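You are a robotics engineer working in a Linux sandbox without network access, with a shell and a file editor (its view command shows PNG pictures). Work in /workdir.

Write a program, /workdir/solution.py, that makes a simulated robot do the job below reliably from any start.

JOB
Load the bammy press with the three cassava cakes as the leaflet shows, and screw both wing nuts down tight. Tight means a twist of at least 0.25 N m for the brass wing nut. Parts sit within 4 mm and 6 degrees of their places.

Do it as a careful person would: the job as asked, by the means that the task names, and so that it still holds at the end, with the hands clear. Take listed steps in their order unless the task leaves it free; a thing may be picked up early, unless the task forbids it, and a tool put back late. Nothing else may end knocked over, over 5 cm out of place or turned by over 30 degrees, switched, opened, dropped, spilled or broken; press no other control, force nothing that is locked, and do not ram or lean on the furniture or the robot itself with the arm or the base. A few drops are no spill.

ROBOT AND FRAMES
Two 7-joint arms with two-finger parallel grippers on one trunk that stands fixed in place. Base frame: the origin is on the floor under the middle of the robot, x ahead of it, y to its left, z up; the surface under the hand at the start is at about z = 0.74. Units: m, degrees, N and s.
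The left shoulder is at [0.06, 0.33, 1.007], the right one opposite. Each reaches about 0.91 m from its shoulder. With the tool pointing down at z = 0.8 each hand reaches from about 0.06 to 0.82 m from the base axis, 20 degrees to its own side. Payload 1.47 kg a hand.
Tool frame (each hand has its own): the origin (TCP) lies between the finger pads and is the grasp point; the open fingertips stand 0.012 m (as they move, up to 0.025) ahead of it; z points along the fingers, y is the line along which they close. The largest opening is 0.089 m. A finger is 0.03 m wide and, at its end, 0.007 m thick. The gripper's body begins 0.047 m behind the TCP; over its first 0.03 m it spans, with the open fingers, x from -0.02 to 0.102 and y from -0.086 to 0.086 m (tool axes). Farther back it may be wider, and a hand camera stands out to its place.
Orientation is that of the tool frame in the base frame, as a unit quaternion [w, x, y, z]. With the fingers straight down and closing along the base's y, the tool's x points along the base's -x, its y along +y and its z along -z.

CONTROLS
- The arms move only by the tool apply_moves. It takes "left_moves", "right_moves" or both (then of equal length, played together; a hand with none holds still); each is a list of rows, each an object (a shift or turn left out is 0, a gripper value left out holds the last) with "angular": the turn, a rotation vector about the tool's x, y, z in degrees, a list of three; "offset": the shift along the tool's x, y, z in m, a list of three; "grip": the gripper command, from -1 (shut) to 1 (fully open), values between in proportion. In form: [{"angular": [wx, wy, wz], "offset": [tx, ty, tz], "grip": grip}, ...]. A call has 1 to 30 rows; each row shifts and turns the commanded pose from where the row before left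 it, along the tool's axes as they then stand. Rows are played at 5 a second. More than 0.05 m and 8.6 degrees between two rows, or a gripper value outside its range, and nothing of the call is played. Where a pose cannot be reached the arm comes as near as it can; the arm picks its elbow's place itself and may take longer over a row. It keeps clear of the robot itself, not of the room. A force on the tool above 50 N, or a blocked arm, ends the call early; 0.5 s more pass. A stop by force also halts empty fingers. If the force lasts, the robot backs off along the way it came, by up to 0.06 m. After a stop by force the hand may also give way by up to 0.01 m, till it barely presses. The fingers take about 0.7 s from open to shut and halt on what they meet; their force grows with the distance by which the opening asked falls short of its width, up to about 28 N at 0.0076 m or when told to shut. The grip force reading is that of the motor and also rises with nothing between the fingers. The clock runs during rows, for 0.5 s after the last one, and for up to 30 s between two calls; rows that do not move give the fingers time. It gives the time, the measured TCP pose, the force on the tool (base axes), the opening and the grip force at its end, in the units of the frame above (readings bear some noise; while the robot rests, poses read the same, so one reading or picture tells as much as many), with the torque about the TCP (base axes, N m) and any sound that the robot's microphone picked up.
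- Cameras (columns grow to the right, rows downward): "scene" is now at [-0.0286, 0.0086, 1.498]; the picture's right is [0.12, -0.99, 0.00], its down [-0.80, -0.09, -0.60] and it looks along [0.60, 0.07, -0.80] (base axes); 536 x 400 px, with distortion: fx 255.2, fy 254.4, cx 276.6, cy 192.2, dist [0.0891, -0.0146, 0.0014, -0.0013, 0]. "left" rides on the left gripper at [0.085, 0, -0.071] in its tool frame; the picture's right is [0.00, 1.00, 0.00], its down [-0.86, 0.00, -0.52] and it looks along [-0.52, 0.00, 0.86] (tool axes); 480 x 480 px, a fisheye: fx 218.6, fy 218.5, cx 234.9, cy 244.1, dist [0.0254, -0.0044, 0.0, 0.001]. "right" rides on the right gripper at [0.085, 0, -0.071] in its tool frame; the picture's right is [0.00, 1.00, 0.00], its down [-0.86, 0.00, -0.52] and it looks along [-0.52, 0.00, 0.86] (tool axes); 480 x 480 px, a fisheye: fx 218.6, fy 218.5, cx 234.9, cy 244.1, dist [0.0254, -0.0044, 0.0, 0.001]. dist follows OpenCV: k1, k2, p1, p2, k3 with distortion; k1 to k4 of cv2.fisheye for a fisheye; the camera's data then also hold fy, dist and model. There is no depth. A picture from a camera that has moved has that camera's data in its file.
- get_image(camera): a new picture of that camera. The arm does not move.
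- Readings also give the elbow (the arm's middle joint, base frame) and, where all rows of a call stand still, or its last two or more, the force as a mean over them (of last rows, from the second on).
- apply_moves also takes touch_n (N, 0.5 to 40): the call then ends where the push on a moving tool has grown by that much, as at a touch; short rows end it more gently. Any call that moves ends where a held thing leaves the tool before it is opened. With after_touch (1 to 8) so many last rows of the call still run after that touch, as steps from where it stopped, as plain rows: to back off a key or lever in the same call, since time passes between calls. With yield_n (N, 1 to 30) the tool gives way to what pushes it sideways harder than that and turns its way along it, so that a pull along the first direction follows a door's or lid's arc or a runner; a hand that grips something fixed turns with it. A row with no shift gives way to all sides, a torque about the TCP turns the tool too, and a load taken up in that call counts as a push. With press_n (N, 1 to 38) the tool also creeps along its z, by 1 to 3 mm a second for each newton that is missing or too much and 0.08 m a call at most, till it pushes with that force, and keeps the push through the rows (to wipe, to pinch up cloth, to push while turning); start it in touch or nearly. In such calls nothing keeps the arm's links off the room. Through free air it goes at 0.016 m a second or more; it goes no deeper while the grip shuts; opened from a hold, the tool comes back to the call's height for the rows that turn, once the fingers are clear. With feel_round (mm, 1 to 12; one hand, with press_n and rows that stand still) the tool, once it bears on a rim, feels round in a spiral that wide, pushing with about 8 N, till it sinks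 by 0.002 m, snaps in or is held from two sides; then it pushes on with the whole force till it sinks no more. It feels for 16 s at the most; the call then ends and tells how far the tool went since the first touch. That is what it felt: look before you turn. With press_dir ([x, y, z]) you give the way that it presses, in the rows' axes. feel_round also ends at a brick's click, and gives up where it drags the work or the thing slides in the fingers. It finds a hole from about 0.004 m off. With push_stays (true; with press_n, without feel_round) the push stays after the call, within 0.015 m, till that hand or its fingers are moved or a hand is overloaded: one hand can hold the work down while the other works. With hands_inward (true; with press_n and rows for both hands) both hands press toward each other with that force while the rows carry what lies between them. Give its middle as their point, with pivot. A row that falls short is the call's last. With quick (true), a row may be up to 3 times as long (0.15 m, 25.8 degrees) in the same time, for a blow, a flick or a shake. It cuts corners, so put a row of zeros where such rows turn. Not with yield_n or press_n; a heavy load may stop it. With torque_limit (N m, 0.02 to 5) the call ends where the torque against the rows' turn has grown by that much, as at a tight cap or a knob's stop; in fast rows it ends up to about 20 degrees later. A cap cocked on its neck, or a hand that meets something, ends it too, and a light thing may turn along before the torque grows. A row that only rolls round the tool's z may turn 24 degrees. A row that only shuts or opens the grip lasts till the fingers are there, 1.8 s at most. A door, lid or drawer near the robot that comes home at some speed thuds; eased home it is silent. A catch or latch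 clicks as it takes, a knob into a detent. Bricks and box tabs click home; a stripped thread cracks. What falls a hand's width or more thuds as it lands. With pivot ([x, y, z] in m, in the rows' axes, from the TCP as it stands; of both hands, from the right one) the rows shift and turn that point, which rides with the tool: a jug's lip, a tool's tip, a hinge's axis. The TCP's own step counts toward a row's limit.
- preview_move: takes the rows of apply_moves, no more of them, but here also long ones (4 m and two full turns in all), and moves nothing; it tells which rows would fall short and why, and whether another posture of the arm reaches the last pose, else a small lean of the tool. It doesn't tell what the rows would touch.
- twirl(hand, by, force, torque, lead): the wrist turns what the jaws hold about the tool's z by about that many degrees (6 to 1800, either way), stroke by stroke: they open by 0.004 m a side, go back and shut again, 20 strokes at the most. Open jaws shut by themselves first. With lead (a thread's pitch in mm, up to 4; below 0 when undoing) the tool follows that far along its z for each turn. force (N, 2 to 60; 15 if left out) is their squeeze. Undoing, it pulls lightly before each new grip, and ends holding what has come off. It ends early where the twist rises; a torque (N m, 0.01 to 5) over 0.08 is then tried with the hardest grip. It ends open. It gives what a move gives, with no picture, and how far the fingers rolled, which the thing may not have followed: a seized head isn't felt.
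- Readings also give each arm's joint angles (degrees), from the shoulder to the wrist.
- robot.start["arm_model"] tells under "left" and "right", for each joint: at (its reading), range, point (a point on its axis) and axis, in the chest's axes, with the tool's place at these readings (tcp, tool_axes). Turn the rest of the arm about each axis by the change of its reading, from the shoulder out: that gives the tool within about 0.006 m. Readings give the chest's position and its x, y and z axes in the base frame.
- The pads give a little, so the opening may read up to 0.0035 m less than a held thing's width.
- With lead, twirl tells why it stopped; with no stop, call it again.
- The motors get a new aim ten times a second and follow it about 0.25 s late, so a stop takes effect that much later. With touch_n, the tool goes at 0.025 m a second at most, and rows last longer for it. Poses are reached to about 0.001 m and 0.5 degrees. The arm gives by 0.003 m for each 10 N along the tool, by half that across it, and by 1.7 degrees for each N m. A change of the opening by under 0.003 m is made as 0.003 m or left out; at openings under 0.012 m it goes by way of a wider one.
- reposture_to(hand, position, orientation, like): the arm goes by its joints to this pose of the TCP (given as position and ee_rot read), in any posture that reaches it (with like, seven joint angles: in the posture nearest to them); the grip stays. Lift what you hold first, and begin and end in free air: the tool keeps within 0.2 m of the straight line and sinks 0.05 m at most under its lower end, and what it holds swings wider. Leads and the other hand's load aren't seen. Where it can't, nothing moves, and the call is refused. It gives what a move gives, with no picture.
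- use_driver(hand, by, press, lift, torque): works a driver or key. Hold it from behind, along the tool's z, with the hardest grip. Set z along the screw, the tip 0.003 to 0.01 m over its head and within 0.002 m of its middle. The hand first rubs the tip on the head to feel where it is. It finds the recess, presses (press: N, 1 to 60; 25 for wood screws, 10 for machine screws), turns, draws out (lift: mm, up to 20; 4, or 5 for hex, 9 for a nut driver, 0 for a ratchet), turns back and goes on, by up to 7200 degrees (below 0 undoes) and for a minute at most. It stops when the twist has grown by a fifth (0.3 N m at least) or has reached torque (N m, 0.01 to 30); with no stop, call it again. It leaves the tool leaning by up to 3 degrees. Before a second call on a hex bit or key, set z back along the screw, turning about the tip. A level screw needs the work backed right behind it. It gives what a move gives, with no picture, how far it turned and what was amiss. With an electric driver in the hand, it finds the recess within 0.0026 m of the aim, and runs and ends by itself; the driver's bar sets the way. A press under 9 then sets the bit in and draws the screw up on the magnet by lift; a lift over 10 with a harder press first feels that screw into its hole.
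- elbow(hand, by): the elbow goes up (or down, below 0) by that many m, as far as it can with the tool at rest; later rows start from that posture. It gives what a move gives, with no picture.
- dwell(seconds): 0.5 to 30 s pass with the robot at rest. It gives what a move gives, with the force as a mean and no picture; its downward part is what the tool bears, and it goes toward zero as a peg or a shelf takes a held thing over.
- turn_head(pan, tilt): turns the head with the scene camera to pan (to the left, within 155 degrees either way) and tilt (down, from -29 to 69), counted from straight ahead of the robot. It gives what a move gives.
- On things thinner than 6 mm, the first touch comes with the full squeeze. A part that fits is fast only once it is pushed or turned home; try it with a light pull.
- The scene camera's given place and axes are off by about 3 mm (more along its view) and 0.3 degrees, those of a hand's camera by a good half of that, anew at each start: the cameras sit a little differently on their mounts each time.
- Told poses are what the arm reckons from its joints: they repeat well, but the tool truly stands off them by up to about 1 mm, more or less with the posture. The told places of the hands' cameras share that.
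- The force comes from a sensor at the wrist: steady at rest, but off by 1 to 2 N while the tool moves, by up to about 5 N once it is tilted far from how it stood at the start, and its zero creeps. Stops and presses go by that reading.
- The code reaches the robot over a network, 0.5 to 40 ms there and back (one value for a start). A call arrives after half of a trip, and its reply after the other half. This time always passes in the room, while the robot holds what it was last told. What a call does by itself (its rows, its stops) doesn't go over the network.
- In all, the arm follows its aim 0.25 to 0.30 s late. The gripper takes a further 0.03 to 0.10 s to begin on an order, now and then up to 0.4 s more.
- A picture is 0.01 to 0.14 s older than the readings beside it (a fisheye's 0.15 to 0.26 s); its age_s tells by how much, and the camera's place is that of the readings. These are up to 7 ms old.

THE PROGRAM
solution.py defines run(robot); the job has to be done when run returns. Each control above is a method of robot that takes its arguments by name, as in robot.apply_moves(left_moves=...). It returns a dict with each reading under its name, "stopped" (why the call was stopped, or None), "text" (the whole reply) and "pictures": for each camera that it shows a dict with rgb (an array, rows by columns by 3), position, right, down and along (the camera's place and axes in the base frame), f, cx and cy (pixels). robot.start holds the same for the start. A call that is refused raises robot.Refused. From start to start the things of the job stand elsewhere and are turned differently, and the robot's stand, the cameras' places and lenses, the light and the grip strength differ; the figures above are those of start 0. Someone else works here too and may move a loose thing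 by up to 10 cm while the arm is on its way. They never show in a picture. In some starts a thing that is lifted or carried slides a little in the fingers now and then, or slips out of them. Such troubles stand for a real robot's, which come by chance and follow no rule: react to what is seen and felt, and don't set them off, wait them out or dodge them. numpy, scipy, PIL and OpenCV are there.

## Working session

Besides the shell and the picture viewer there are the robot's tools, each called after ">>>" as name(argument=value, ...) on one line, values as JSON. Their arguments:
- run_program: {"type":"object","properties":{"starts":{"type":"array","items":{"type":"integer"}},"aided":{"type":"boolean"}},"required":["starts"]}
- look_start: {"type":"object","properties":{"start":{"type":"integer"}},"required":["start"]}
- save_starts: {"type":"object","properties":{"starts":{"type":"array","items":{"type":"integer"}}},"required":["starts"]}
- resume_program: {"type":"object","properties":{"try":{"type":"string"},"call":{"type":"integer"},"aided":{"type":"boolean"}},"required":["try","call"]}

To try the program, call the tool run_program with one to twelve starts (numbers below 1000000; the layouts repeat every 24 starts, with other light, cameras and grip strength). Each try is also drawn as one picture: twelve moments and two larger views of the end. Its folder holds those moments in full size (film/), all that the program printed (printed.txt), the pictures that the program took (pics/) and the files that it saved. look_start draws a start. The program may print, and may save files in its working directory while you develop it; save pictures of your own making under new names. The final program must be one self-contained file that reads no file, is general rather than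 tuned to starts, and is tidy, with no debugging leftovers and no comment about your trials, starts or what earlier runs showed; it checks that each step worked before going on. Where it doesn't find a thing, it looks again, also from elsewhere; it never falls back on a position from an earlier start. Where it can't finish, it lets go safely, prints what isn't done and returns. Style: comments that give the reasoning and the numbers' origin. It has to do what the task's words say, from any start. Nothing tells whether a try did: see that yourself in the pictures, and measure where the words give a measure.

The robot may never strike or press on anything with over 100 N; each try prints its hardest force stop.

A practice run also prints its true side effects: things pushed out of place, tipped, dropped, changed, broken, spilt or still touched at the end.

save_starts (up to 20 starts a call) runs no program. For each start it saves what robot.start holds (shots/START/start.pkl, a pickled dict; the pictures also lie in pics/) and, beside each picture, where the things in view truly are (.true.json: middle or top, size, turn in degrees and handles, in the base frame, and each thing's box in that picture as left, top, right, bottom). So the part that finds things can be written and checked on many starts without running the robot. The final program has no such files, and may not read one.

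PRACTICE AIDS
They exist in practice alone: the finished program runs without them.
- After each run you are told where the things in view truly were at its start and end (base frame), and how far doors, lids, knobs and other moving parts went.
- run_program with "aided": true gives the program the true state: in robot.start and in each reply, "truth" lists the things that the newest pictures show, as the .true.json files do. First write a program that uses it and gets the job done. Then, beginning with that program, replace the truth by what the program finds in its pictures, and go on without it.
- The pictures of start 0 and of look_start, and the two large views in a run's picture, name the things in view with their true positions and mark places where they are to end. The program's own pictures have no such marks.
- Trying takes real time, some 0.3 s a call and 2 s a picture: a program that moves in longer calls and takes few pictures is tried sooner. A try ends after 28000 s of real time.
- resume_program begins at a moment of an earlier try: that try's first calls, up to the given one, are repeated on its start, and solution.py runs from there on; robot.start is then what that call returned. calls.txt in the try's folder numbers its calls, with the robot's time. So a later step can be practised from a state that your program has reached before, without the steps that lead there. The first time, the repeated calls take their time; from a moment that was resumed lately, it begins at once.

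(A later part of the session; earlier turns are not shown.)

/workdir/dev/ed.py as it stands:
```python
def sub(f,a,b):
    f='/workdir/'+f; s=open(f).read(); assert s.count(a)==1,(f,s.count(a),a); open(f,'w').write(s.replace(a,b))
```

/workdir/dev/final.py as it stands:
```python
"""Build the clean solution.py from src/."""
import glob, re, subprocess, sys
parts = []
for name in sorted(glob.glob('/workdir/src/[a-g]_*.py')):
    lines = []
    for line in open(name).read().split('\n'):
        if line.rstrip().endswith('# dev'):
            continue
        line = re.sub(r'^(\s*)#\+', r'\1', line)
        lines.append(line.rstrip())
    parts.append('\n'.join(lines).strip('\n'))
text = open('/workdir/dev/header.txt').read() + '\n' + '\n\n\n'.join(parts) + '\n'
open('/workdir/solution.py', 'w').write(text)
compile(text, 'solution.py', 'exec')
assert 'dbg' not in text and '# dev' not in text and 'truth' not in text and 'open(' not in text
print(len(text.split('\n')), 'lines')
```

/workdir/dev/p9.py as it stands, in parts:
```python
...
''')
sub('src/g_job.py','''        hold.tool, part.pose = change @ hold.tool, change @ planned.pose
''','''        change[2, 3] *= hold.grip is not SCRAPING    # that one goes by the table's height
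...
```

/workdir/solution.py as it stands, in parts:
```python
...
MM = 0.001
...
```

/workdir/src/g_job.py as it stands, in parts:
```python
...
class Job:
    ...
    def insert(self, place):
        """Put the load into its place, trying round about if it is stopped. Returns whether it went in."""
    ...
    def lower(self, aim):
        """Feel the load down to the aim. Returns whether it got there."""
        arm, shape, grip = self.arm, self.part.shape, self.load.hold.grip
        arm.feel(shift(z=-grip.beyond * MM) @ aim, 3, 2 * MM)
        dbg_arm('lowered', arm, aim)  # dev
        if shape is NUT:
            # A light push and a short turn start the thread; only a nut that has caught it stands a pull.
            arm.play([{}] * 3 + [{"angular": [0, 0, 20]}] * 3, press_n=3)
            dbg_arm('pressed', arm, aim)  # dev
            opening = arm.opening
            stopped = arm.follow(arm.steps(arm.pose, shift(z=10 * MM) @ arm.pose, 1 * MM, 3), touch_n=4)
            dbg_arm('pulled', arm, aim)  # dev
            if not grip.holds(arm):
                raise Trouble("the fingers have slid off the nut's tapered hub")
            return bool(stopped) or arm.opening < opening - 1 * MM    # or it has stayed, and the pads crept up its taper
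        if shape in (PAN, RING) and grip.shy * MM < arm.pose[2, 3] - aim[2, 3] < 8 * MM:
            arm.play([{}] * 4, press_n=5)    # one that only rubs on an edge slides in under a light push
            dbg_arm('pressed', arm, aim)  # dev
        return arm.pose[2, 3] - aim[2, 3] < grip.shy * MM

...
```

>>> run_program(starts=[262,263,264,274,276,278,283,266], aided=true)

```text
start 262: the program ran to its end; ended at 917 s after 633 calls; force stops 0; side effects: none; picture: runs/046_start262/film.png
truly, at the start (base frame, m): drip pan middle [0.447, 0.421, 0.749], turned -4.0 degrees; pierced ring middle [0.577, 0.266, 0.759], turned -21.0 degrees; cassava cake middle [0.457, -0.217, 0.751], turned -152.0 degrees; wooden plunger middle [0.65, -0.309, 0.763], turned -140.0 degrees; pierced ring middle [0.733, 0.358, 0.759], turned -93.0 degrees; cassava cake middle [0.594, -0.471, 0.759], turned 29.0 degrees; wooden plunger middle [0.426, -0.417, 0.763], turned 12.0 degrees; pierced ring middle [0.873, 0.397, 0.759], turned 15.0 degrees; cassava cake middle [0.744, -0.337, 0.751], turned 72.0 degrees; wooden plunger middle [0.668, -0.219, 0.763], turned -149.0 degrees; press bar middle [0.714, 0.066, 0.751], turned -92.0 degrees; brass wing nut middle [0.787, -0.027, 0.752], turned 75.0 degrees; brass wing nut middle [0.472, -0.132, 0.752], turned 72.0 degrees; cassava board middle [0.554, -0.33, 0.746], turned -89.0 degrees
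truly, at the end (base frame, m): drip pan middle [0.589, 0.019, 0.779], turned -90.0 degrees; pierced ring middle [0.589, 0.019, 0.793], turned -52.0 degrees; wooden plunger middle [0.59, 0.02, 0.819], turned -124.0 degrees; pierced ring middle [0.59, 0.096, 0.793], turned -110.0 degrees; wooden plunger middle [0.59, -0.056, 0.819], turned 41.0 degrees; pierced ring middle [0.59, -0.057, 0.793], turned 104.0 degrees; wooden plunger middle [0.59, 0.097, 0.819], turned -32.0 degrees; press bar middle [0.587, 0.02, 0.853], turned -90.0 degrees; brass wing nut middle [0.588, -0.128, 0.876], turned -116.0 degrees; brass wing nut middle [0.588, 0.168, 0.876], turned 63.0 degrees; cassava board middle [0.554, -0.33, 0.746], turned -89.0 degrees
The press is loaded and both wing nuts are tight.
real time 1040 pictures 93

start 263: the program ran to its end; ended at 967 s after 661 calls; force stops 0; side effects: none; picture: runs/046_start263/film.png
truly, at the start (base frame, m): drip pan middle [0.431, 0.373, 0.749], turned 81.0 degrees; pierced ring middle [0.689, 0.527, 0.759], turned 70.0 degrees; cassava cake middle [0.746, -0.391, 0.751], turned 179.0 degrees; wooden plunger middle [0.477, -0.149, 0.763], turned 21.0 degrees; pierced ring middle [0.796, 0.36, 0.759], turned -5.0 degrees; cassava cake middle [0.567, -0.474, 0.763], turned -80.0 degrees; wooden plunger middle [0.363, -0.254, 0.763], turned 168.0 degrees; pierced ring middle [0.569, 0.376, 0.759], turned 97.0 degrees; cassava cake middle [0.832, -0.251, 0.751], turned -144.0 degrees; wooden plunger middle [0.744, -0.299, 0.763], turned -53.0 degrees; press bar middle [0.723, 0.058, 0.751], turned 96.0 degrees; brass wing nut middle [0.645, 0.333, 0.752], turned 21.0 degrees; brass wing nut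 middle [0.825, 0.097, 0.752], turned -39.0 degrees
truly, at the end (base frame, m): drip pan middle [0.587, 0.019, 0.779], turned 90.0 degrees; pierced ring middle [0.588, 0.095, 0.793], turned -111.0 degrees; wooden plunger middle [0.588, 0.096, 0.819], turned 20.0 degrees; pierced ring middle [0.587, -0.058, 0.793], turned 18.0 degrees; wooden plunger middle [0.587, -0.058, 0.819], turned 66.0 degrees; pierced ring middle [0.587, 0.019, 0.793], turned 79.0 degrees; wooden plunger middle [0.586, 0.02, 0.819], turned -37.0 degrees; press bar middle [0.589, 0.019, 0.853], turned 90.0 degrees; brass wing nut middle [0.588, 0.168, 0.876], turned 63.0 degrees; brass wing nut middle [0.588, -0.128, 0.876], turned 62.0 degrees; cassava board middle [0.57, -0.347, 0.746], turned -90.0 degrees
Trying again: the left arm did not get where it was sent (stopped in row 9 (left hand): the held thing left the tool; the commanded pose is now the measured one).
The press is loaded and both wing nuts are tight.
real time 972 pictures 98

start 264: the program ran to its end; ended at 935 s after 639 calls; force stops 0; side effects: none; picture: runs/046_start264/film.png
truly, at the start (base frame, m): drip pan middle [0.484, 0.473, 0.749], turned -19.0 degrees; pierced ring middle [0.731, 0.635, 0.759], turned 31.0 degrees; cassava cake middle [0.485, -0.184, 0.763], turned -124.0 degrees; wooden plunger middle [0.41, 0.026, 0.763], turned 43.0 degrees; pierced ring middle [0.731, 0.406, 0.759], turned -16.0 degrees; cassava cake middle [0.363, -0.275, 0.751], turned -43.0 degrees; wooden plunger middle [0.69, -0.141, 0.763], turned 129.0 degrees; pierced ring middle [0.503, 0.205, 0.759], turned 124.0 degrees; cassava cake middle [0.735, -0.341, 0.751], turned 23.0 degrees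; wooden plunger middle [0.61, -0.407, 0.763], turned -11.0 degrees; press bar middle [0.699, 0.102, 0.751], turned -90.0 degrees; brass wing nut middle [0.723, 0.491, 0.752], turned -34.0 degrees; brass wing nut middle [0.798, -0.079, 0.752], turned -146.0 degrees; cassava board middle [0.471, -0.192, 0.746], turned -111.0 degrees
truly, at the end (base frame, m): drip pan middle [0.589, 0.119, 0.779], turned -90.0 degrees; pierced ring middle [0.588, 0.043, 0.793], turned 106.0 degrees; wooden plunger middle [0.588, 0.196, 0.819], turned 103.0 degrees; pierced ring middle [0.589, 0.196, 0.793], turned -32.0 degrees; wooden plunger middle [0.589, 0.12, 0.819], turned -111.0 degrees; pierced ring middle [0.589, 0.12, 0.793], turned 32.0 degrees; wooden plunger middle [0.589, 0.043, 0.819], turned 15.0 degrees; press bar middle [0.588, 0.119, 0.853], turned -90.0 degrees; brass wing nut middle [0.588, -0.028, 0.876], turned 10.0 degrees; brass wing nut middle [0.588, 0.268, 0.876], turned -109.0 degrees; cassava board middle [0.471, -0.192, 0.746], turned -111.0 degrees
Trying again: the left arm did not get where it was sent (stopped in row 8 (left hand): the held thing left the tool; the commanded pose is now the measured one).
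Trying again: no nut can be taken.
The press is loaded and both wing nuts are tight.
real time 962 pictures 94

start 274: the program ran to its end; ended at 1149 s after 768 calls; force stops 0; side effects: none; picture: runs/046_start274/film.png
truly, at the start (base frame, m): drip pan middle [0.461, 0.3, 0.749], turned 78.0 degrees; pierced ring middle [0.872, 0.451, 0.759], turned 62.0 degrees; cassava cake middle [0.64, -0.045, 0.76], turned -153.0 degrees; wooden plunger middle [0.747, -0.177, 0.763], turned 105.0 degrees; pierced ring middle [0.708, 0.521, 0.759], turned 63.0 degrees; cassava cake middle [0.774, -0.091, 0.751], turned 91.0 degrees; wooden plunger middle [0.514, 0.101, 0.763], turned 12.0 degrees; pierced ring middle [0.53, 0.513, 0.759], turned -173.0 degrees; cassava cake middle [0.538, 0.012, 0.751], turned -125.0 degrees; wooden plunger middle [0.669, -0.371, 0.763], turned 66.0 degrees; press bar middle [0.769, 0.194, 0.751], turned 87.0 degrees; brass wing nut middle [0.682, 0.411, 0.752], turned -138.0 degrees; brass wing nut middle [0.865, -0.148, 0.752], turned -158.0 degrees; cassava board middle [0.591, -0.178, 0.746], turned -97.0 degrees
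truly, at the end (base frame, m): drip pan middle [0.638, 0.17, 0.779], turned 90.0 degrees; pierced ring middle [0.637, 0.093, 0.793], turned 150.0 degrees; wooden plunger middle [0.637, 0.17, 0.819], turned 165.0 degrees; pierced ring middle [0.638, 0.245, 0.793], turned -118.0 degrees; wooden plunger middle [0.638, 0.244, 0.819], turned 11.0 degrees; pierced ring middle [0.637, 0.169, 0.793], turned 145.0 degrees; wooden plunger middle [0.638, 0.093, 0.819], turned -55.0 degrees; press bar middle [0.637, 0.168, 0.853], turned 90.0 degrees; brass wing nut middle [0.638, 0.318, 0.876], turned -123.0 degrees; brass wing nut middle [0.638, 0.022, 0.876], turned -84.0 degrees
Trying again: the ring is not where it was.
Trying again: the fingers did not get round the cake.
Trying again: the fingers have slid off the nut's tapered hub.
The press is loaded and both wing nuts are tight.
real time 1218 pictures 116

start 276: the program ran to its end; ended at 887 s after 608 calls; force stops 0; side effects: none; picture: runs/046_start276/film.png
truly, at the start (base frame, m): drip pan middle [0.373, 0.432, 0.749], turned -70.0 degrees; pierced ring middle [0.689, 0.318, 0.759], turned 160.0 degrees; cassava cake middle [0.593, -0.177, 0.759], turned -48.0 degrees; wooden plunger middle [0.748, -0.241, 0.763], turned 47.0 degrees; pierced ring middle [0.382, 0.149, 0.759], turned 28.0 degrees; cassava cake middle [0.448, -0.398, 0.751], turned -101.0 degrees; wooden plunger middle [0.639, -0.391, 0.763], turned -80.0 degrees; pierced ring middle [0.694, 0.427, 0.759], turned -35.0 degrees; cassava cake middle [0.637, -0.481, 0.751], turned 102.0 degrees; wooden plunger middle [0.337, -0.296, 0.763], turned 2.0 degrees; press bar middle [0.746, 0.0, 0.751], turned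 -110.0 degrees; brass wing nut middle [0.543, 0.442, 0.752], turned -34.0 degrees; brass wing nut middle [0.825, -0.377, 0.752], turned -45.0 degrees; cassava board middle [0.541, -0.303, 0.746], turned -89.0 degrees
truly, at the end (base frame, m): drip pan middle [0.589, 0.019, 0.779], turned -90.0 degrees; pierced ring middle [0.589, 0.02, 0.793], turned 146.0 degrees; wooden plunger middle [0.59, 0.097, 0.819], turned 61.0 degrees; pierced ring middle [0.588, -0.057, 0.793], turned -152.0 degrees; wooden plunger middle [0.589, -0.056, 0.819], turned -64.0 degrees; pierced ring middle [0.589, 0.096, 0.793], turned 145.0 degrees; wooden plunger middle [0.588, 0.021, 0.819], turned 16.0 degrees; press bar middle [0.587, 0.02, 0.853], turned -90.0 degrees; brass wing nut middle [0.588, 0.168, 0.876], turned -32.0 degrees; brass wing nut middle [0.588, -0.128, 0.876], turned 86.0 degrees; cassava board middle [0.54, -0.303, 0.746], turned -89.0 degrees
The press is loaded and both wing nuts are tight.
real time 1015 pictures 90

start 278: the program ran to its end; ended at 866 s after 608 calls; force stops 0; side effects: none; picture: runs/046_start278/film.png
truly, at the start (base frame, m): drip pan middle [0.473, 0.503, 0.749], turned -116.0 degrees; pierced ring middle [0.821, 0.434, 0.759], turned 157.0 degrees; cassava cake middle [0.485, 0.091, 0.751], turned -88.0 degrees; wooden plunger middle [0.72, -0.198, 0.763], turned 146.0 degrees; pierced ring middle [0.474, 0.232, 0.759], turned 39.0 degrees; cassava cake middle [0.566, -0.34, 0.763], turned -116.0 degrees; wooden plunger middle [0.717, -0.38, 0.763], turned 63.0 degrees; pierced ring middle [0.667, 0.529, 0.759], turned -34.0 degrees; cassava cake middle [0.723, -0.277, 0.751], turned 100.0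 degrees; wooden plunger middle [0.324, -0.277, 0.763], turned -22.0 degrees; press bar middle [0.684, 0.102, 0.751], turned -88.0 degrees; brass wing nut middle [0.719, 0.306, 0.752], turned 156.0 degrees; brass wing nut middle [0.771, 0.07, 0.752], turned 113.0 degrees; cassava board middle [0.557, -0.235, 0.746], turned -84.0 degrees
truly, at the end (base frame, m): drip pan middle [0.587, 0.121, 0.779], turned -90.0 degrees; pierced ring middle [0.586, 0.045, 0.793], turned -100.0 degrees; wooden plunger middle [0.587, 0.122, 0.819], turned -96.0 degrees; pierced ring middle [0.587, 0.121, 0.793], turned 38.0 degrees; wooden plunger middle [0.587, 0.045, 0.819], turned 103.0 degrees; pierced ring middle [0.588, 0.196, 0.793], turned 146.0 degrees; wooden plunger middle [0.588, 0.196, 0.819], turned -125.0 degrees; press bar middle [0.588, 0.12, 0.853], turned -90.0 degrees; brass wing nut middle [0.588, 0.268, 0.876], turned -159.0 degrees; brass wing nut middle [0.588, -0.028, 0.876], turned 46.0 degrees; cassava board middle [0.557, -0.235, 0.746], turned -84.0 degrees
The press is loaded and both wing nuts are tight.
real time 1013 pictures 92

start 283: the program ran to its end; ended at 997 s after 671 calls; force stops 0; side effects: none; picture: runs/046_start283/film.png
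truly, at the start (base frame, m): drip pan middle [0.408, 0.336, 0.749], turned 57.0 degrees; pierced ring middle [0.623, 0.408, 0.759], turned 151.0 degrees; cassava cake middle [0.414, -0.129, 0.763], turned -147.0 degrees; wooden plunger middle [0.619, -0.204, 0.763], turned -179.0 degrees; pierced ring middle [0.756, 0.414, 0.759], turned 63.0 degrees; cassava cake middle [0.742, -0.356, 0.751], turned 89.0 degrees; wooden plunger middle [0.745, -0.248, 0.763], turned 126.0 degrees; pierced ring middle [0.671, 0.318, 0.759], turned 88.0 degrees; cassava cake middle [0.386, 0.001, 0.751], turned -131.0 degrees; wooden plunger middle [0.902, -0.214, 0.763], turned -106.0 degrees; press bar middle [0.718, 0.07, 0.751], turned -90.0 degrees; brass wing nut middle [0.67, 0.052, 0.752], turned -74.0 degrees; brass wing nut middle [0.697, -0.169, 0.752], turned 104.0 degrees; cassava board middle [0.422, -0.168, 0.746], turned -96.0 degrees
truly, at the end (base frame, m): drip pan middle [0.588, 0.071, 0.779], turned 90.0 degrees; pierced ring middle [0.588, 0.147, 0.793], turned -14.0 degrees; wooden plunger middle [0.588, 0.072, 0.819], turned -59.0 degrees; pierced ring middle [0.588, -0.005, 0.793], turned -146.0 degrees; wooden plunger middle [0.588, -0.004, 0.819], turned 142.0 degrees; pierced ring middle [0.588, 0.071, 0.793], turned 75.0 degrees; wooden plunger middle [0.588, 0.146, 0.819], turned 135.0 degrees; press bar middle [0.588, 0.069, 0.853], turned -90.0 degrees; brass wing nut middle [0.588, 0.218, 0.876], turned 34.0 degrees; brass wing nut middle [0.588, -0.078, 0.876], turned 109.0 degrees; cassava board middle [0.422, -0.168, 0.746], turned -96.0 degrees
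Trying again: the cake is not where it was.
Trying again: the right arm did not get where it was sent (stopped in row 3 (right hand): the held thing left the tool; the commanded pose is now the measured one).
The press is loaded and both wing nuts are tight.
real time 1002 pictures 100

start 266: the program ran to its end; ended at 1208 s after 821 calls; force stops 0; side effects: none; picture: runs/046_start266/film.png
truly, at the start (base frame, m): drip pan middle [0.447, 0.215, 0.749], turned 87.0 degrees; pierced ring middle [0.654, 0.481, 0.759], turned -117.0 degrees; cassava cake middle [0.496, -0.429, 0.751], turned -131.0 degrees; wooden plunger middle [0.639, -0.535, 0.763], turned -31.0 degrees; pierced ring middle [0.903, 0.302, 0.759], turned 136.0 degrees; cassava cake middle [0.761, -0.469, 0.751], turned -51.0 degrees; wooden plunger middle [0.444, -0.024, 0.763], turned -60.0 degrees; pierced ring middle [0.572, 0.257, 0.759], turned -127.0 degrees; cassava cake middle [0.694, -0.187, 0.757], turned 136.0 degrees; wooden plunger middle [0.91, -0.353, 0.763], turned 42.0 degrees; press bar middle [0.742, 0.043, 0.751], turned 86.0 degrees; brass wing nut middle [0.783, 0.274, 0.752], turned -150.0 degrees; brass wing nut middle [0.769, -0.317, 0.752], turned -168.0 degrees
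truly, at the end (base frame, m): drip pan middle [0.637, 0.021, 0.779], turned 90.0 degrees; pierced ring middle [0.637, 0.097, 0.793], turned 126.0 degrees; wooden plunger middle [0.639, 0.021, 0.819], turned 87.0 degrees; pierced ring middle [0.637, -0.056, 0.793], turned -140.0 degrees; wooden plunger middle [0.638, 0.096, 0.819], turned -179.0 degrees; pierced ring middle [0.638, 0.021, 0.793], turned -126.0 degrees; wooden plunger middle [0.637, -0.057, 0.819], turned -78.0 degrees; press bar middle [0.638, 0.02, 0.853], turned 90.0 degrees; brass wing nut middle [0.638, -0.128, 0.876], turned 106.0 degrees; brass wing nut middle [0.638, 0.168, 0.876], turned 29.0 degrees; cassava board middle [0.623, -0.31, 0.746], turned -93.0 degrees
Trying again: the ring is not where it was.
Trying again: the left arm did not get where it was sent (stopped in row 14 (left hand): the held thing left the tool; the commanded pose is now the measured one).
Trying again: the left arm did not get where it was sent (stopped in row 8 (left hand): the held thing left the tool; the commanded pose is now the measured one).
Trying again: no nut can be taken.
The press is loaded and both wing nuts are tight.
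real time 1156 pictures 124
```

```bash
cd /workdir && for s in 262 263 264 274 276 278 283 266; do echo "--- $s"; awk '/^== /{p=($2=="nut")} /TROUBLE/{print;next} p' runs/046_start$s/debug.txt | grep -v 'tighten\|stroke\|pic \|align\|measured\| over \| down #.*xx' | cut -c1-150 | grep '==\|shut\|held\|TROUBLE\|pulled\|hunted\|dragged\|on top' ; done | cut -c1-140
```

```text
--- 262
== nut [ 0.47 -0.13  0.74] left square lean 0 cost 0.3 576.0
   shut #414 t 591 w 18.5 sq 22.3 F 0.2 -0.3 -0.3 T 0.04 0.02 0.00 err 0.2 0.1 0.4 | 0.0 -0.1 -0.2  
   held 0.85 seen-thought 0.0 1.0 -0.2 | -0.0 -0.0 0.0 | true-thought 1.5 0.1 -0.2 tilt 0 w 18.5 sq 21.9
   held 0.85 seen-thought 0.0 -0.4 -0.3 | 0.0 0.0 0.0 | true-thought 1.1 -0.9 -0.2 tilt 0 w 18.5 sq 22.2
   pulled #425 t 609 w 17.6 sq 21.9 F -0.7 0.0 0.2 T 0.04 0.04 0.05 err -0.2 0.4 1.3 | -0.1 -0.1 60.1 stopped in row 6 (left hand): the forc
== nut [ 0.79 -0.03  0.74] right  lean 24 cost 3.9 514.8
   shut #510 t 738 w 45.6 sq 22.1 F 0.4 -0.1 0.9 T 0.00 0.10 -0.01 err -0.1 0.6 0.2 | 0.2 0.3 -0.1  
   held 0.66 seen-thought -0.2 -0.6 0.4 | 0.0 -0.0 0.0 | true-thought -0.3 -1.9 -0.3 tilt 1 w 45.6 sq 22.0
== nut [ 0.69 -0.11  0.74] right square lean 0 cost 0.3 755.0
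   shut #530 t 772 w 18.5 sq 22.6 F 0.3 -0.2 0.7 T 0.02 0.03 -0.01 err -0.8 0.4 -0.3 | 0.0 -0.3 0.2  
   held 0.79 seen-thought -0.0 -0.8 -0.5 | 0.0 -0.0 -0.0 | true-thought 1.1 -2.3 -0.1 tilt 1 w 18.5 sq 21.8
   held 0.71 seen-thought 0.0 1.7 1.9 | -0.0 0.0 -0.0 | true-thought 2.8 1.4 0.1 tilt 1 w 18.5 sq 22.1
   pulled #540 t 787 w 17.6 sq 22.1 F 1.1 -0.8 0.8 T -0.04 0.07 -0.03 err -0.3 -0.6 0.5 | -0.4 0.0 60.1 stopped in row 6 (right hand): the f
--- 263
== nut [0.65 0.33 0.74] left square lean 0 cost 0.3 594.7
   shut #424 t 612 w 18.4 sq 27.5 F 0.1 0.0 0.8 T 0.02 0.04 0.01 err 0.1 0.2 0.4 | 0.3 0.2 0.1  
   held 0.84 seen-thought 0.0 -0.2 -0.0 | 0.0 -0.0 0.0 | true-thought 0.3 -0.2 -0.7 tilt 0 w 18.4 sq 28.0
   held 0.78 seen-thought 0.0 -0.5 0.4 | 0.0 0.0 0.0 | true-thought 0.9 -0.5 -0.8 tilt 0 w 18.4 sq 27.2
   pulled #434 t 626 w 18.4 sq 27.2 F -0.9 -0.9 -0.2 T 0.04 0.12 -0.01 err -0.4 0.0 -0.5 | -0.1 -0.3 60.0 stopped in row 6 (left hand): the 
== nut [0.82 0.1  0.74] left  lean 24 cost 3.8 736.0
   shut #518 t 752 w 4.0 sq 25.4 F 0.2 0.3 0.4 T -0.04 0.05 0.00 err -0.8 1.6 -0.3 | 0.2 -0.1 -0.3  
   held 0.02 seen-thought 0.0 0.0 -0.1 | -0.0 -0.0 0.0 | true-thought 0.9 -2.6 0.1 tilt 1 w 4.0 sq 25.9
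== nut [ 0.7  -0.1   0.74] right square lean 0 cost 0.2 488.0
   shut #538 t 785 w 18.4 sq 28.1 F 0.2 1.1 0.3 T -0.18 0.03 0.02 err 0.4 -0.4 0.3 | 0.1 -0.3 0.0  
   held 0.85 seen-thought -0.0 -0.5 -1.1 | 0.0 -0.0 -0.0 | true-thought 1.0 -0.9 -0.1 tilt 0 w 18.4 sq 27.6
   held 0.89 seen-thought -0.0 1.7 -1.5 | -0.0 -0.0 -0.0 | true-thought -0.4 1.2 0.8 tilt 1 w 18.4 sq 27.8
   pulled #548 t 802 w 18.4 sq 28.3 F 0.1 0.7 0.2 T -0.10 0.02 0.02 err -0.3 -0.3 13.7 | -0.2 -0.1 60.0  
   held 0.89 seen-thought 0.0 1.6 -1.4 | -0.0 -0.0 -0.0 | true-thought -1.1 1.1 0.9 tilt 1 w 18.4 sq 28.0
   pulled #556 t 814 w 18.4 sq 27.8 F 0.3 0.8 0.0 T -0.12 0.04 0.01 err -0.4 -0.1 14.0 | 0.1 -0.2 59.8  
   held 0.89 seen-thought -0.0 0.0 0.4 | 0.0 -0.0 -0.0 | true-thought -1.5 -0.4 2.1 tilt 1 w 18.4 sq 28.2
   pulled #564 t 825 w 18.0 sq 27.7 F 0.2 0.6 0.3 T -0.12 0.10 0.04 err 0.0 -0.3 2.0 | 0.0 0.0 60.2 stopped in row 5 (right hand): the force
--- 264
== nut [0.72 0.49 0.74] left square lean 0 cost 0.2 513.1
   shut #367 t 528 w 18.7 sq 28.1 F 0.1 0.1 -0.2 T 0.00 0.01 0.00 err 0.0 -0.7 -1.3 | -0.2 -0.1 -0.0  
   held 0.86 seen-thought 0.0 1.1 0.3 | -0.0 0.0 0.0 | true-thought -0.3 0.1 -0.6 tilt 0 w 18.7 sq 28.1
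   held 0.00 seen-thought 0.0 0.0 -0.0 | 0.0 0.0 -0.0 | true-thought 28.9 4.0 63.8 tilt 118 w 0.0 sq 20.8
== nut [ 0.8  -0.08  0.74] right  lean 24 cost 3.2 479.9
   shut #398 t 572 w 3.9 sq 25.7 F -0.3 -0.4 0.7 T 0.05 0.00 0.01 err -0.3 -0.5 0.5 | 0.2 -0.0 0.1  
   held 0.30 seen-thought -7.9 -0.2 17.7 | 0.0 -0.0 -0.0 | true-thought 1.8 1.4 1.0 tilt 0 w 3.9 sq 25.5
== nut [0.7  0.15 0.74] left square lean 0 cost 0.1 557.4
   shut #418 t 606 w 17.9 sq 27.8 F 0.5 -0.3 1.5 T 0.02 -0.04 -0.01 err 1.1 -0.1 0.3 | 0.1 0.3 -0.1  
   held 0.67 seen-thought 0.0 0.8 -0.1 | -0.0 0.0 -0.0 | true-thought 1.0 0.4 -0.1 tilt 1 w 17.9 sq 28.1
   held 0.67 seen-thought 0.0 -0.7 -0.6 | 0.0 0.0 -0.0 | true-thought 1.2 -0.9 0.2 tilt 1 w 17.9 sq 27.9
   pulled #428 t 620 w 17.5 sq 28.0 F -0.7 -0.2 0.0 T 0.05 -0.02 0.04 err 0.0 0.4 1.1 | -0.3 -0.4 60.0 stopped in row 6 (left hand): the for
   on top #511 t 746 w 0.0 sq 22.4 F -0.1 -0.2 -0.2 T 0.02 -0.01 -0.01 err 0.4 0.8 -4.2 | 0.1 -0.1 -0.3  
   dragged #512 t 748 w 0.0 sq 22.9 F 0.1 -0.7 2.8 T -0.02 -0.06 -0.01 err 14.0 -17.5 -6.4 | -0.0 0.1 -0.3  
   dragged #513 t 750 w 0.0 sq 22.9 F -0.3 0.4 4.8 T -0.01 -0.04 -0.01 err 10.4 -10.8 -6.3 | 0.0 0.3 -0.5  
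   dragged #514 t 751 w 0.0 sq 22.7 F -0.5 0.4 1.3 T 0.02 -0.02 -0.02 err 4.4 -5.5 -8.3 | 0.1 0.0 -0.3  
   dragged #515 t 753 w 0.0 sq 22.7 F -0.1 -0.1 0.0 T 0.02 -0.01 -0.01 err -0.3 0.5 -14.2 | 0.1 -0.1 -0.3  
!! TROUBLE no nut can be taken
== nut [0.69 0.42 0.74] left square lean 0 cost 0.1 769.2
   shut #538 t 784 w 18.3 sq 27.9 F -0.3 0.1 0.2 T -0.01 0.00 -0.01 err 0.4 -0.5 -0.9 | -0.2 -0.4 -0.3  
   held 0.71 seen-thought 0.0 0.6 0.2 | -0.0 0.0 0.0 | true-thought 1.2 0.1 -0.5 tilt 0 w 18.3 sq 27.6
   held 0.73 seen-thought -0.0 0.4 1.8 | -0.0 0.0 -0.0 | true-thought 1.5 -0.9 2.0 tilt 2 w 17.5 sq 27.6
   pulled #548 t 801 w 17.5 sq 28.0 F -3.4 2.5 1.4 T 0.02 0.04 0.00 err -0.5 0.4 0.1 | 0.3 -0.1 59.8 stopped in row 2 (left hand): the force
--- 274
!! TROUBLE the ring is not where it was
!! TROUBLE the fingers did not get round the cake
== nut [0.68 0.41 0.74] left square lean 0 cost 0.4 761.6
   shut #533 t 778 w 19.9 sq 25.0 F -0.5 0.0 0.1 T -0.03 -0.09 0.01 err -0.2 0.2 -0.7 | 0.2 -0.3 -0.3  
   held 0.94 seen-thought 0.0 0.6 -0.4 | -0.0 0.0 -0.0 | true-thought 1.3 0.2 -0.5 tilt 0 w 19.9 sq 24.6
   held 0.95 seen-thought 0.0 -0.7 -0.1 | 0.0 0.0 -0.0 | true-thought 1.0 -0.8 -0.5 tilt 0 w 19.9 sq 25.0
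   pulled #543 t 793 w 16.4 sq 24.6 F -0.7 -0.2 -2.5 T -0.03 -0.09 0.02 err -0.5 0.4 7.9 | 0.1 -0.3 60.1  
== nut [ 0.87 -0.15  0.74] right  lean 36 cost 4.2 650.4
   shut #628 t 926 w 3.8 sq 23.0 F -0.8 0.3 -0.4 T -0.04 -0.11 -0.04 err 0.7 -0.5 1.0 | 0.1 -0.2 0.2  
   held 0.16 seen-thought 0.2 0.1 -0.2 | -0.0 -0.0 0.0 | true-thought 1.6 2.6 0.6 tilt 1 w 3.8 sq 22.2
== nut [ 0.71 -0.14  0.74] right square lean 0 cost 0.1 936.1
   shut #647 t 952 w 19.6 sq 24.8 F -0.5 0.2 0.2 T 0.00 -0.05 0.00 err -1.3 0.2 0.6 | -0.2 -0.1 -0.3  
   held 0.97 seen-thought -0.0 0.2 -1.1 | -0.0 -0.0 -0.0 | true-thought 1.0 -0.9 -0.0 tilt 0 w 19.6 sq 24.9
   held 0.97 seen-thought 0.0 1.4 -0.1 | -0.0 0.0 0.0 | true-thought 0.1 0.8 0.8 tilt 0 w 19.6 sq 24.6
   pulled #657 t 970 w 3.8 sq 23.2 F -3.2 0.9 2.5 T -0.05 0.07 0.00 err -0.4 1.3 11.1 | 0.1 -0.1 59.8 stopped in row 11 (right hand): the fo
!! TROUBLE the fingers have slid off the nut's tapered hub
   held 0.88 seen-thought 0.0 -0.6 10.0 | 0.0 0.0 -0.0 | true-thought 0.8 -0.9 10.8 tilt 0 w 3.8 sq 22.9
   hunted nut ('0.68', array([637.37,  21.7 , 873.04]), 'lean 2')
   hunted nut 637.7 21.7 884.7 yaw -119.6 lean 2 | err -0.3 -0.3 0.7 yaw -118 tilt 0
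--- 276
== nut [0.54 0.44 0.74] left square lean 0 cost 0.1 237.0
   shut #392 t 565 w 18.8 sq 27.9 F 0.2 -0.1 0.0 T 0.00 0.02 0.01 err 0.2 0.9 -1.0 | -0.1 -0.1 -0.3  
   held 0.82 seen-thought 0.0 1.4 -0.1 | -0.0 -0.0 -0.0 | true-thought -0.8 0.3 -0.7 tilt 0 w 18.8 sq 27.3
   held 0.81 seen-thought 0.0 -0.3 -2.0 | 0.0 -0.0 -0.0 | true-thought -0.7 -1.9 0.4 tilt 0 w 18.8 sq 28.3
   pulled #402 t 578 w 18.4 sq 28.0 F 3.7 0.8 -0.3 T 0.04 -0.10 0.03 err 1.0 0.9 2.5 | -0.1 0.1 60.0 stopped in row 2 (left hand): the force
== nut [ 0.83 -0.38  0.74] right  lean 24 cost 3.1 550.1
   shut #505 t 728 w 4.0 sq 25.5 F -1.2 0.2 0.2 T 0.00 -0.15 0.03 err 0.0 -0.5 -0.1 | -0.2 0.1 0.2  
   held 0.19 seen-thought -8.6 0.2 19.4 | -0.0 0.0 -0.0 | true-thought -0.1 -4.5 -0.4 tilt 1 w 4.0 sq 25.5
== nut [ 0.65 -0.21  0.74] right square lean 0 cost 0.1 745.2
   shut #525 t 761 w 19.2 sq 27.6 F -1.4 -0.3 0.4 T 0.01 -0.19 0.01 err -0.4 -0.4 1.1 | -0.3 -0.0 0.1  
   held 1.00 seen-thought -0.0 -0.3 -0.9 | 0.0 -0.0 -0.0 | true-thought 0.1 -1.4 -0.7 tilt 0 w 19.2 sq 28.1
   held 0.91 seen-thought 0.0 0.0 0.9 | 0.0 0.0 -0.0 | true-thought 2.7 0.0 0.6 tilt 0 w 19.2 sq 28.1
   pulled #535 t 776 w 19.2 sq 27.8 F -1.3 -0.8 -0.8 T -0.07 -0.20 0.01 err -0.3 -0.4 -0.1 | 0.1 -0.1 59.9 stopped in row 6 (right hand): th
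--- 278
== nut [0.72 0.31 0.74] left square lean 0 cost 0.2 556.8
   shut #412 t 571 w 18.4 sq 27.5 F -0.2 0.2 0.3 T 0.06 -0.07 0.01 err -0.9 -0.0 -0.3 | 0.1 -0.0 -0.2  
   held 0.86 seen-thought 0.0 1.0 0.2 | -0.0 0.0 0.0 | true-thought 3.1 -0.2 0.1 tilt 1 w 18.4 sq 28.1
   held 0.74 seen-thought 0.0 -1.3 1.0 | 0.0 0.0 0.0 | true-thought 1.8 -0.6 -0.2 tilt 1 w 18.4 sq 27.7
   pulled #422 t 586 w 18.0 sq 28.1 F -1.7 -1.0 -1.2 T 0.06 -0.02 0.00 err -0.6 -0.2 -0.6 | 0.2 -0.0 59.9 stopped in row 4 (left hand): the 
== nut [0.77 0.07 0.74] left  lean 24 cost 3.1 695.1
   shut #505 t 711 w 45.6 sq 28.2 F -0.1 -0.1 1.9 T 0.04 -0.04 0.03 err 0.6 0.2 0.0 | -0.1 0.0 -0.4  
   held 0.46 seen-thought -0.7 -0.4 1.6 | -0.0 0.0 0.0 | true-thought 2.7 0.8 0.5 tilt 1 w 45.6 sq 27.4
== nut [0.7  0.09 0.74] left square lean 0 cost 0.3 723.0
   shut #524 t 739 w 18.4 sq 27.4 F -0.3 0.0 -0.2 T 0.04 -0.05 0.00 err -0.6 0.2 -0.7 | -0.3 -0.1 -0.1  
   held 0.91 seen-thought 0.0 0.7 0.3 | -0.0 0.0 0.0 | true-thought 2.4 0.9 -0.2 tilt 0 w 18.4 sq 27.7
   held 0.77 seen-thought 0.0 -1.4 0.3 | 0.0 0.0 0.0 | true-thought 0.6 0.3 -0.3 tilt 0 w 18.4 sq 28.1
   pulled #534 t 755 w 18.4 sq 28.2 F -3.5 1.3 1.4 T 0.04 0.02 0.02 err -1.2 0.6 -0.4 | 0.3 -0.4 59.5 stopped in row 3 (left hand): the forc
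--- 283
!! TROUBLE the cake is not where it was
== nut [0.67 0.05 0.74] left  lean 0 cost 2.7 621.2
   shut #430 t 636 w 4.0 sq 25.4 F 0.2 0.4 -0.2 T -0.08 0.02 -0.02 err 0.5 1.2 0.8 | -0.2 -0.1 0.4  
   held 0.14 seen-thought -0.0 0.0 -1.9 | -0.0 -0.0 -0.0 | true-thought 0.9 0.2 -0.9 tilt 0 w 4.0 sq 24.6
== nut [0.71 0.14 0.74] left square lean 0 cost 0.2 646.4
   shut #449 t 663 w 17.6 sq 26.8 F -0.3 0.5 0.5 T -0.09 -0.01 -0.02 err 0.0 0.6 0.7 | -0.2 -0.5 0.2  
   held 0.79 seen-thought 0.0 1.2 -0.1 | -0.0 0.0 0.0 | true-thought 1.1 0.1 0.2 tilt 0 w 17.6 sq 27.0
   held 0.80 seen-thought 0.0 -1.2 -1.7 | 0.0 -0.0 -0.0 | true-thought -0.7 -1.1 0.1 tilt 0 w 17.6 sq 27.5
   pulled #459 t 679 w 17.6 sq 27.3 F -1.1 3.4 -0.3 T -0.05 -0.04 -0.01 err -0.3 0.8 1.8 | -0.0 0.0 59.8 stopped in row 7 (left hand): the f
== nut [ 0.7  -0.17  0.74] right square lean 0 cost 0.1 554.8
   shut #559 t 830 w 18.0 sq 27.3 F -0.7 1.3 -0.9 T -0.17 -0.12 0.01 err 0.3 0.5 0.5 | -0.0 0.0 0.5  
   held 0.88 seen-thought 0.0 -0.7 24.0 | 0.0 0.0 0.0 | true-thought 0.4 -1.6 25.1 tilt 0 w 0.0 sq 21.1
== nut [ 0.7  -0.17  0.74] right square lean 0 cost 0.1 849.2
   shut #586 t 864 w 18.4 sq 27.4 F -0.2 1.2 -0.2 T -0.14 -0.05 0.02 err -0.6 0.5 -1.2 | 0.0 0.2 0.1  
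   held 0.92 seen-thought 0.0 0.9 -0.4 | -0.0 -0.0 0.0 | true-thought 0.2 1.1 -0.2 tilt 0 w 18.4 sq 26.2
   held 0.92 seen-thought -0.0 0.2 0.0 | -0.0 -0.0 0.0 | true-thought -0.4 1.3 0.6 tilt 0 w 18.4 sq 27.4
   pulled #596 t 877 w 18.4 sq 27.1 F 2.7 1.9 -0.4 T -0.07 -0.27 0.03 err 1.4 0.3 0.3 | -0.2 0.1 60.1 stopped in row 4 (right hand): the for
--- 266
!! TROUBLE the ring is not where it was
== nut [0.78 0.27 0.74] left  lean 12 cost 2.3 714.4
   shut #509 t 731 w 45.5 sq 28.0 F -0.9 -0.4 0.3 T 0.07 -0.12 0.05 err 0.0 -0.1 1.1 | -0.0 0.0 0.1  
   held 0.88 seen-thought 0.0 0.6 -0.2 | -0.0 -0.0 0.0 | true-thought 0.7 -0.7 -0.3 tilt 1 w 45.5 sq 28.0
== nut [0.72 0.24 0.74] left square lean 0 cost 0.3 744.2
   shut #528 t 763 w 18.5 sq 27.7 F -0.7 -0.4 0.2 T 0.06 -0.08 0.00 err -0.9 -0.2 -0.3 | -0.0 -0.0 0.1  
   held 0.79 seen-thought -0.0 1.1 -1.3 | -0.0 -0.0 -0.0 | true-thought -0.0 -0.6 -0.4 tilt 0 w 18.5 sq 28.0
   held 0.00 seen-thought 0.0 0.0 0.2 | -0.0 0.0 -0.0 | true-thought 12.7 8.8 69.5 tilt 102 w 0.0 sq 22.6
== nut [ 0.77 -0.32  0.74] right  lean 12 cost 2.1 619.5
   shut #559 t 805 w 4.0 sq 26.0 F -0.5 0.5 0.4 T -0.06 -0.05 -0.01 err 0.1 -0.1 -0.3 | 0.3 -0.3 -0.2  
   held 0.10 seen-thought 0.5 -0.2 -2.5 | 0.0 -0.0 0.0 | true-thought 1.6 3.4 -0.4 tilt 0 w 4.0 sq 25.9
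== nut [0.52 0.09 0.74] left square lean 0 cost 1.0 791.6
   shut #580 t 840 w 18.2 sq 27.9 F -0.3 -0.8 0.5 T 0.11 -0.03 0.01 err -0.3 0.3 0.1 | -0.0 -0.0 0.1  
   held 0.77 seen-thought 0.0 -0.0 -0.1 | -0.0 0.0 -0.0 | true-thought -0.5 0.3 0.1 tilt 0 w 18.2 sq 27.9
   held 0.87 seen-thought 0.0 -0.6 -1.9 | 0.0 -0.0 -0.0 | true-thought -0.3 0.5 0.2 tilt 0 w 18.2 sq 27.6
   pulled #591 t 858 w 18.2 sq 27.9 F 0.3 0.5 1.0 T 0.17 -0.07 -0.02 err 0.9 0.4 2.1 | 0.0 0.3 60.0 stopped in row 5 (left hand): the force 
   on top #690 t 1000 w 0.0 sq 22.7 F -0.2 -0.6 1.2 T 0.08 -0.04 -0.01 err 0.2 0.0 -1.3 | -0.0 0.1 -0.0 stopped in row 10 (left hand): the f
   dragged #691 t 1002 w 0.0 sq 22.7 F -1.5 -1.3 4.3 T 0.10 -0.05 0.01 err -5.5 19.2 -1.3 | -0.0 0.2 0.1  
   dragged #692 t 1003 w 0.0 sq 22.8 F -1.0 -1.3 2.3 T 0.05 -0.08 0.00 err -4.0 12.8 -3.2 | -0.0 0.1 0.1  
   dragged #693 t 1005 w 0.0 sq 22.7 F -0.7 -0.5 0.5 T 0.07 -0.07 -0.01 err -2.2 6.9 -8.6 | -0.0 0.1 -0.0  
!! TROUBLE no nut can be taken
== nut [0.71 0.33 0.74] left square lean 0 cost 0.3 1020.1
   shut #716 t 1036 w 18.5 sq 27.4 F -0.4 -0.5 0.5 T 0.10 -0.05 0.01 err 0.2 -0.1 -1.3 | -0.0 -0.1 0.1  
   held 0.88 seen-thought 0.0 0.9 -0.0 | -0.0 -0.0 0.0 | true-thought 1.0 0.6 0.1 tilt 0 w 18.5 sq 28.2
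== nut [ 0.52 -0.04  0.74] right square lean 0 cost 0.1 825.6
   shut #737 t 1075 w 18.2 sq 28.2 F -0.3 -0.3 0.6 T 0.06 -0.04 -0.01 err -0.8 -0.6 -0.1 | -0.1 -0.2 0.1  
   held 0.89 seen-thought -0.0 -0.1 -0.6 | 0.0 -0.0 0.0 | true-thought 1.7 -1.1 -0.3 tilt 0 w 18.2 sq 27.7
   held 0.90 seen-thought 0.0 1.4 0.6 | -0.0 0.0 0.0 | true-thought 0.6 1.7 0.7 tilt 0 w 18.2 sq 27.6
   pulled #747 t 1092 w 18.2 sq 27.5 F -0.1 0.0 0.2 T 0.02 -0.02 0.01 err -0.1 -0.1 0.1 | 0.2 0.1 59.7 stopped in row 6 (right hand): the fo
```

```bash
cd /workdir && python - <<'E'
import sys; sys.path.insert(0,'dev')
from ed import sub
sub('src/g_job.py','''            return bool(stopped) or arm.opening < opening - 1 * MM    # or it has stayed, and the pads crept up its taper
''','''            return bool(stopped) or arm.opening < opening - 1 * MM    # the pads may creep up its taper instead
''')
E
python dev/final.py; awk 'length>120' solution.py; grep -n 'dbg\|# dev\|truth\|open(' solution.py; python -m py_compile solution.py; python -m pyflakes solution.py 2>&1 | head; diff dev/clean_v4.py solution.py; cp solution.py dev/clean_v5.py
```

```text
1778 lines
python3.13: No module named pyflakes
950c950,951
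<     corner: float = 0        # how far a pitched pad's lowest corner is brought to the part's axis, as a share
---
>     corner: int = 0          # if given, how far from the part's axis a pitched pad's lowest corner meets it
>     risk: float = 0          # the price of each degree of pitch, for a grip that is unsure when pitched
954c955
<         return abs(arm.opening / MM - (self.asked or self.width)) < 5 and arm.squeeze > 0.6
---
>         return abs(arm.opening / MM - (self.asked or self.width)) < min(5, 0.7 * self.width) and arm.squeeze > 0.6
972,974c973,976
<     # By the hub: the pads miss the wings up to 27 degrees either way. By the tips of the wings only to move it.
<     # The hub is so low that a pitched pad meets it with a corner only, and would squeeze it out from beside its middle.
<     NUT: [Grip(20, (3, 6), (0, 11, 22, 158, 169, 180, 191, 202, 338, 349), corner=0.6),
---
>     # By the hub: the pads miss the wings up to 27 degrees either way. The hub is so low that a pitched pad meets it
>     # with a corner only, and may squeeze it out; so it is rather moved by a wing's faces, or by the wings' tips.
>     NUT: [Grip(20, (3, 6), (0, 11, 22, 158, 169, 180, 191, 202, 338, 349), corner=3, risk=0.12),
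>           Grip(4, (13, 16), (0, 11, 169, 180, 191, 349), fits=False, corner=16),
1058c1060,1061
<                 aside = -grip.corner * carry(tips, (-15 * MM * np.sign(tips[2, 0].round(3)), 0, 0))[:2]
---
>                 x, y, _ = carry(tips, (-15 * MM * np.sign(tips[2, 0]), 0, 0))    # the lowest corner
>                 aside = (np.copysign(grip.corner * MM, x) - x, -y) if grip.corner and pitch else (0, 0)
1063c1066
<                              + (not grip.fits) + 3 * self.world.failures(tool))
---
>                              + (not grip.fits) + grip.risk * abs(pitch) + 3 * self.world.failures(tool))
1544a1548
>             opening = arm.opening
1548c1552
<             return bool(stopped)
---
>             return bool(stopped) or arm.opening < opening - 1 * MM    # the pads may creep up its taper instead
```

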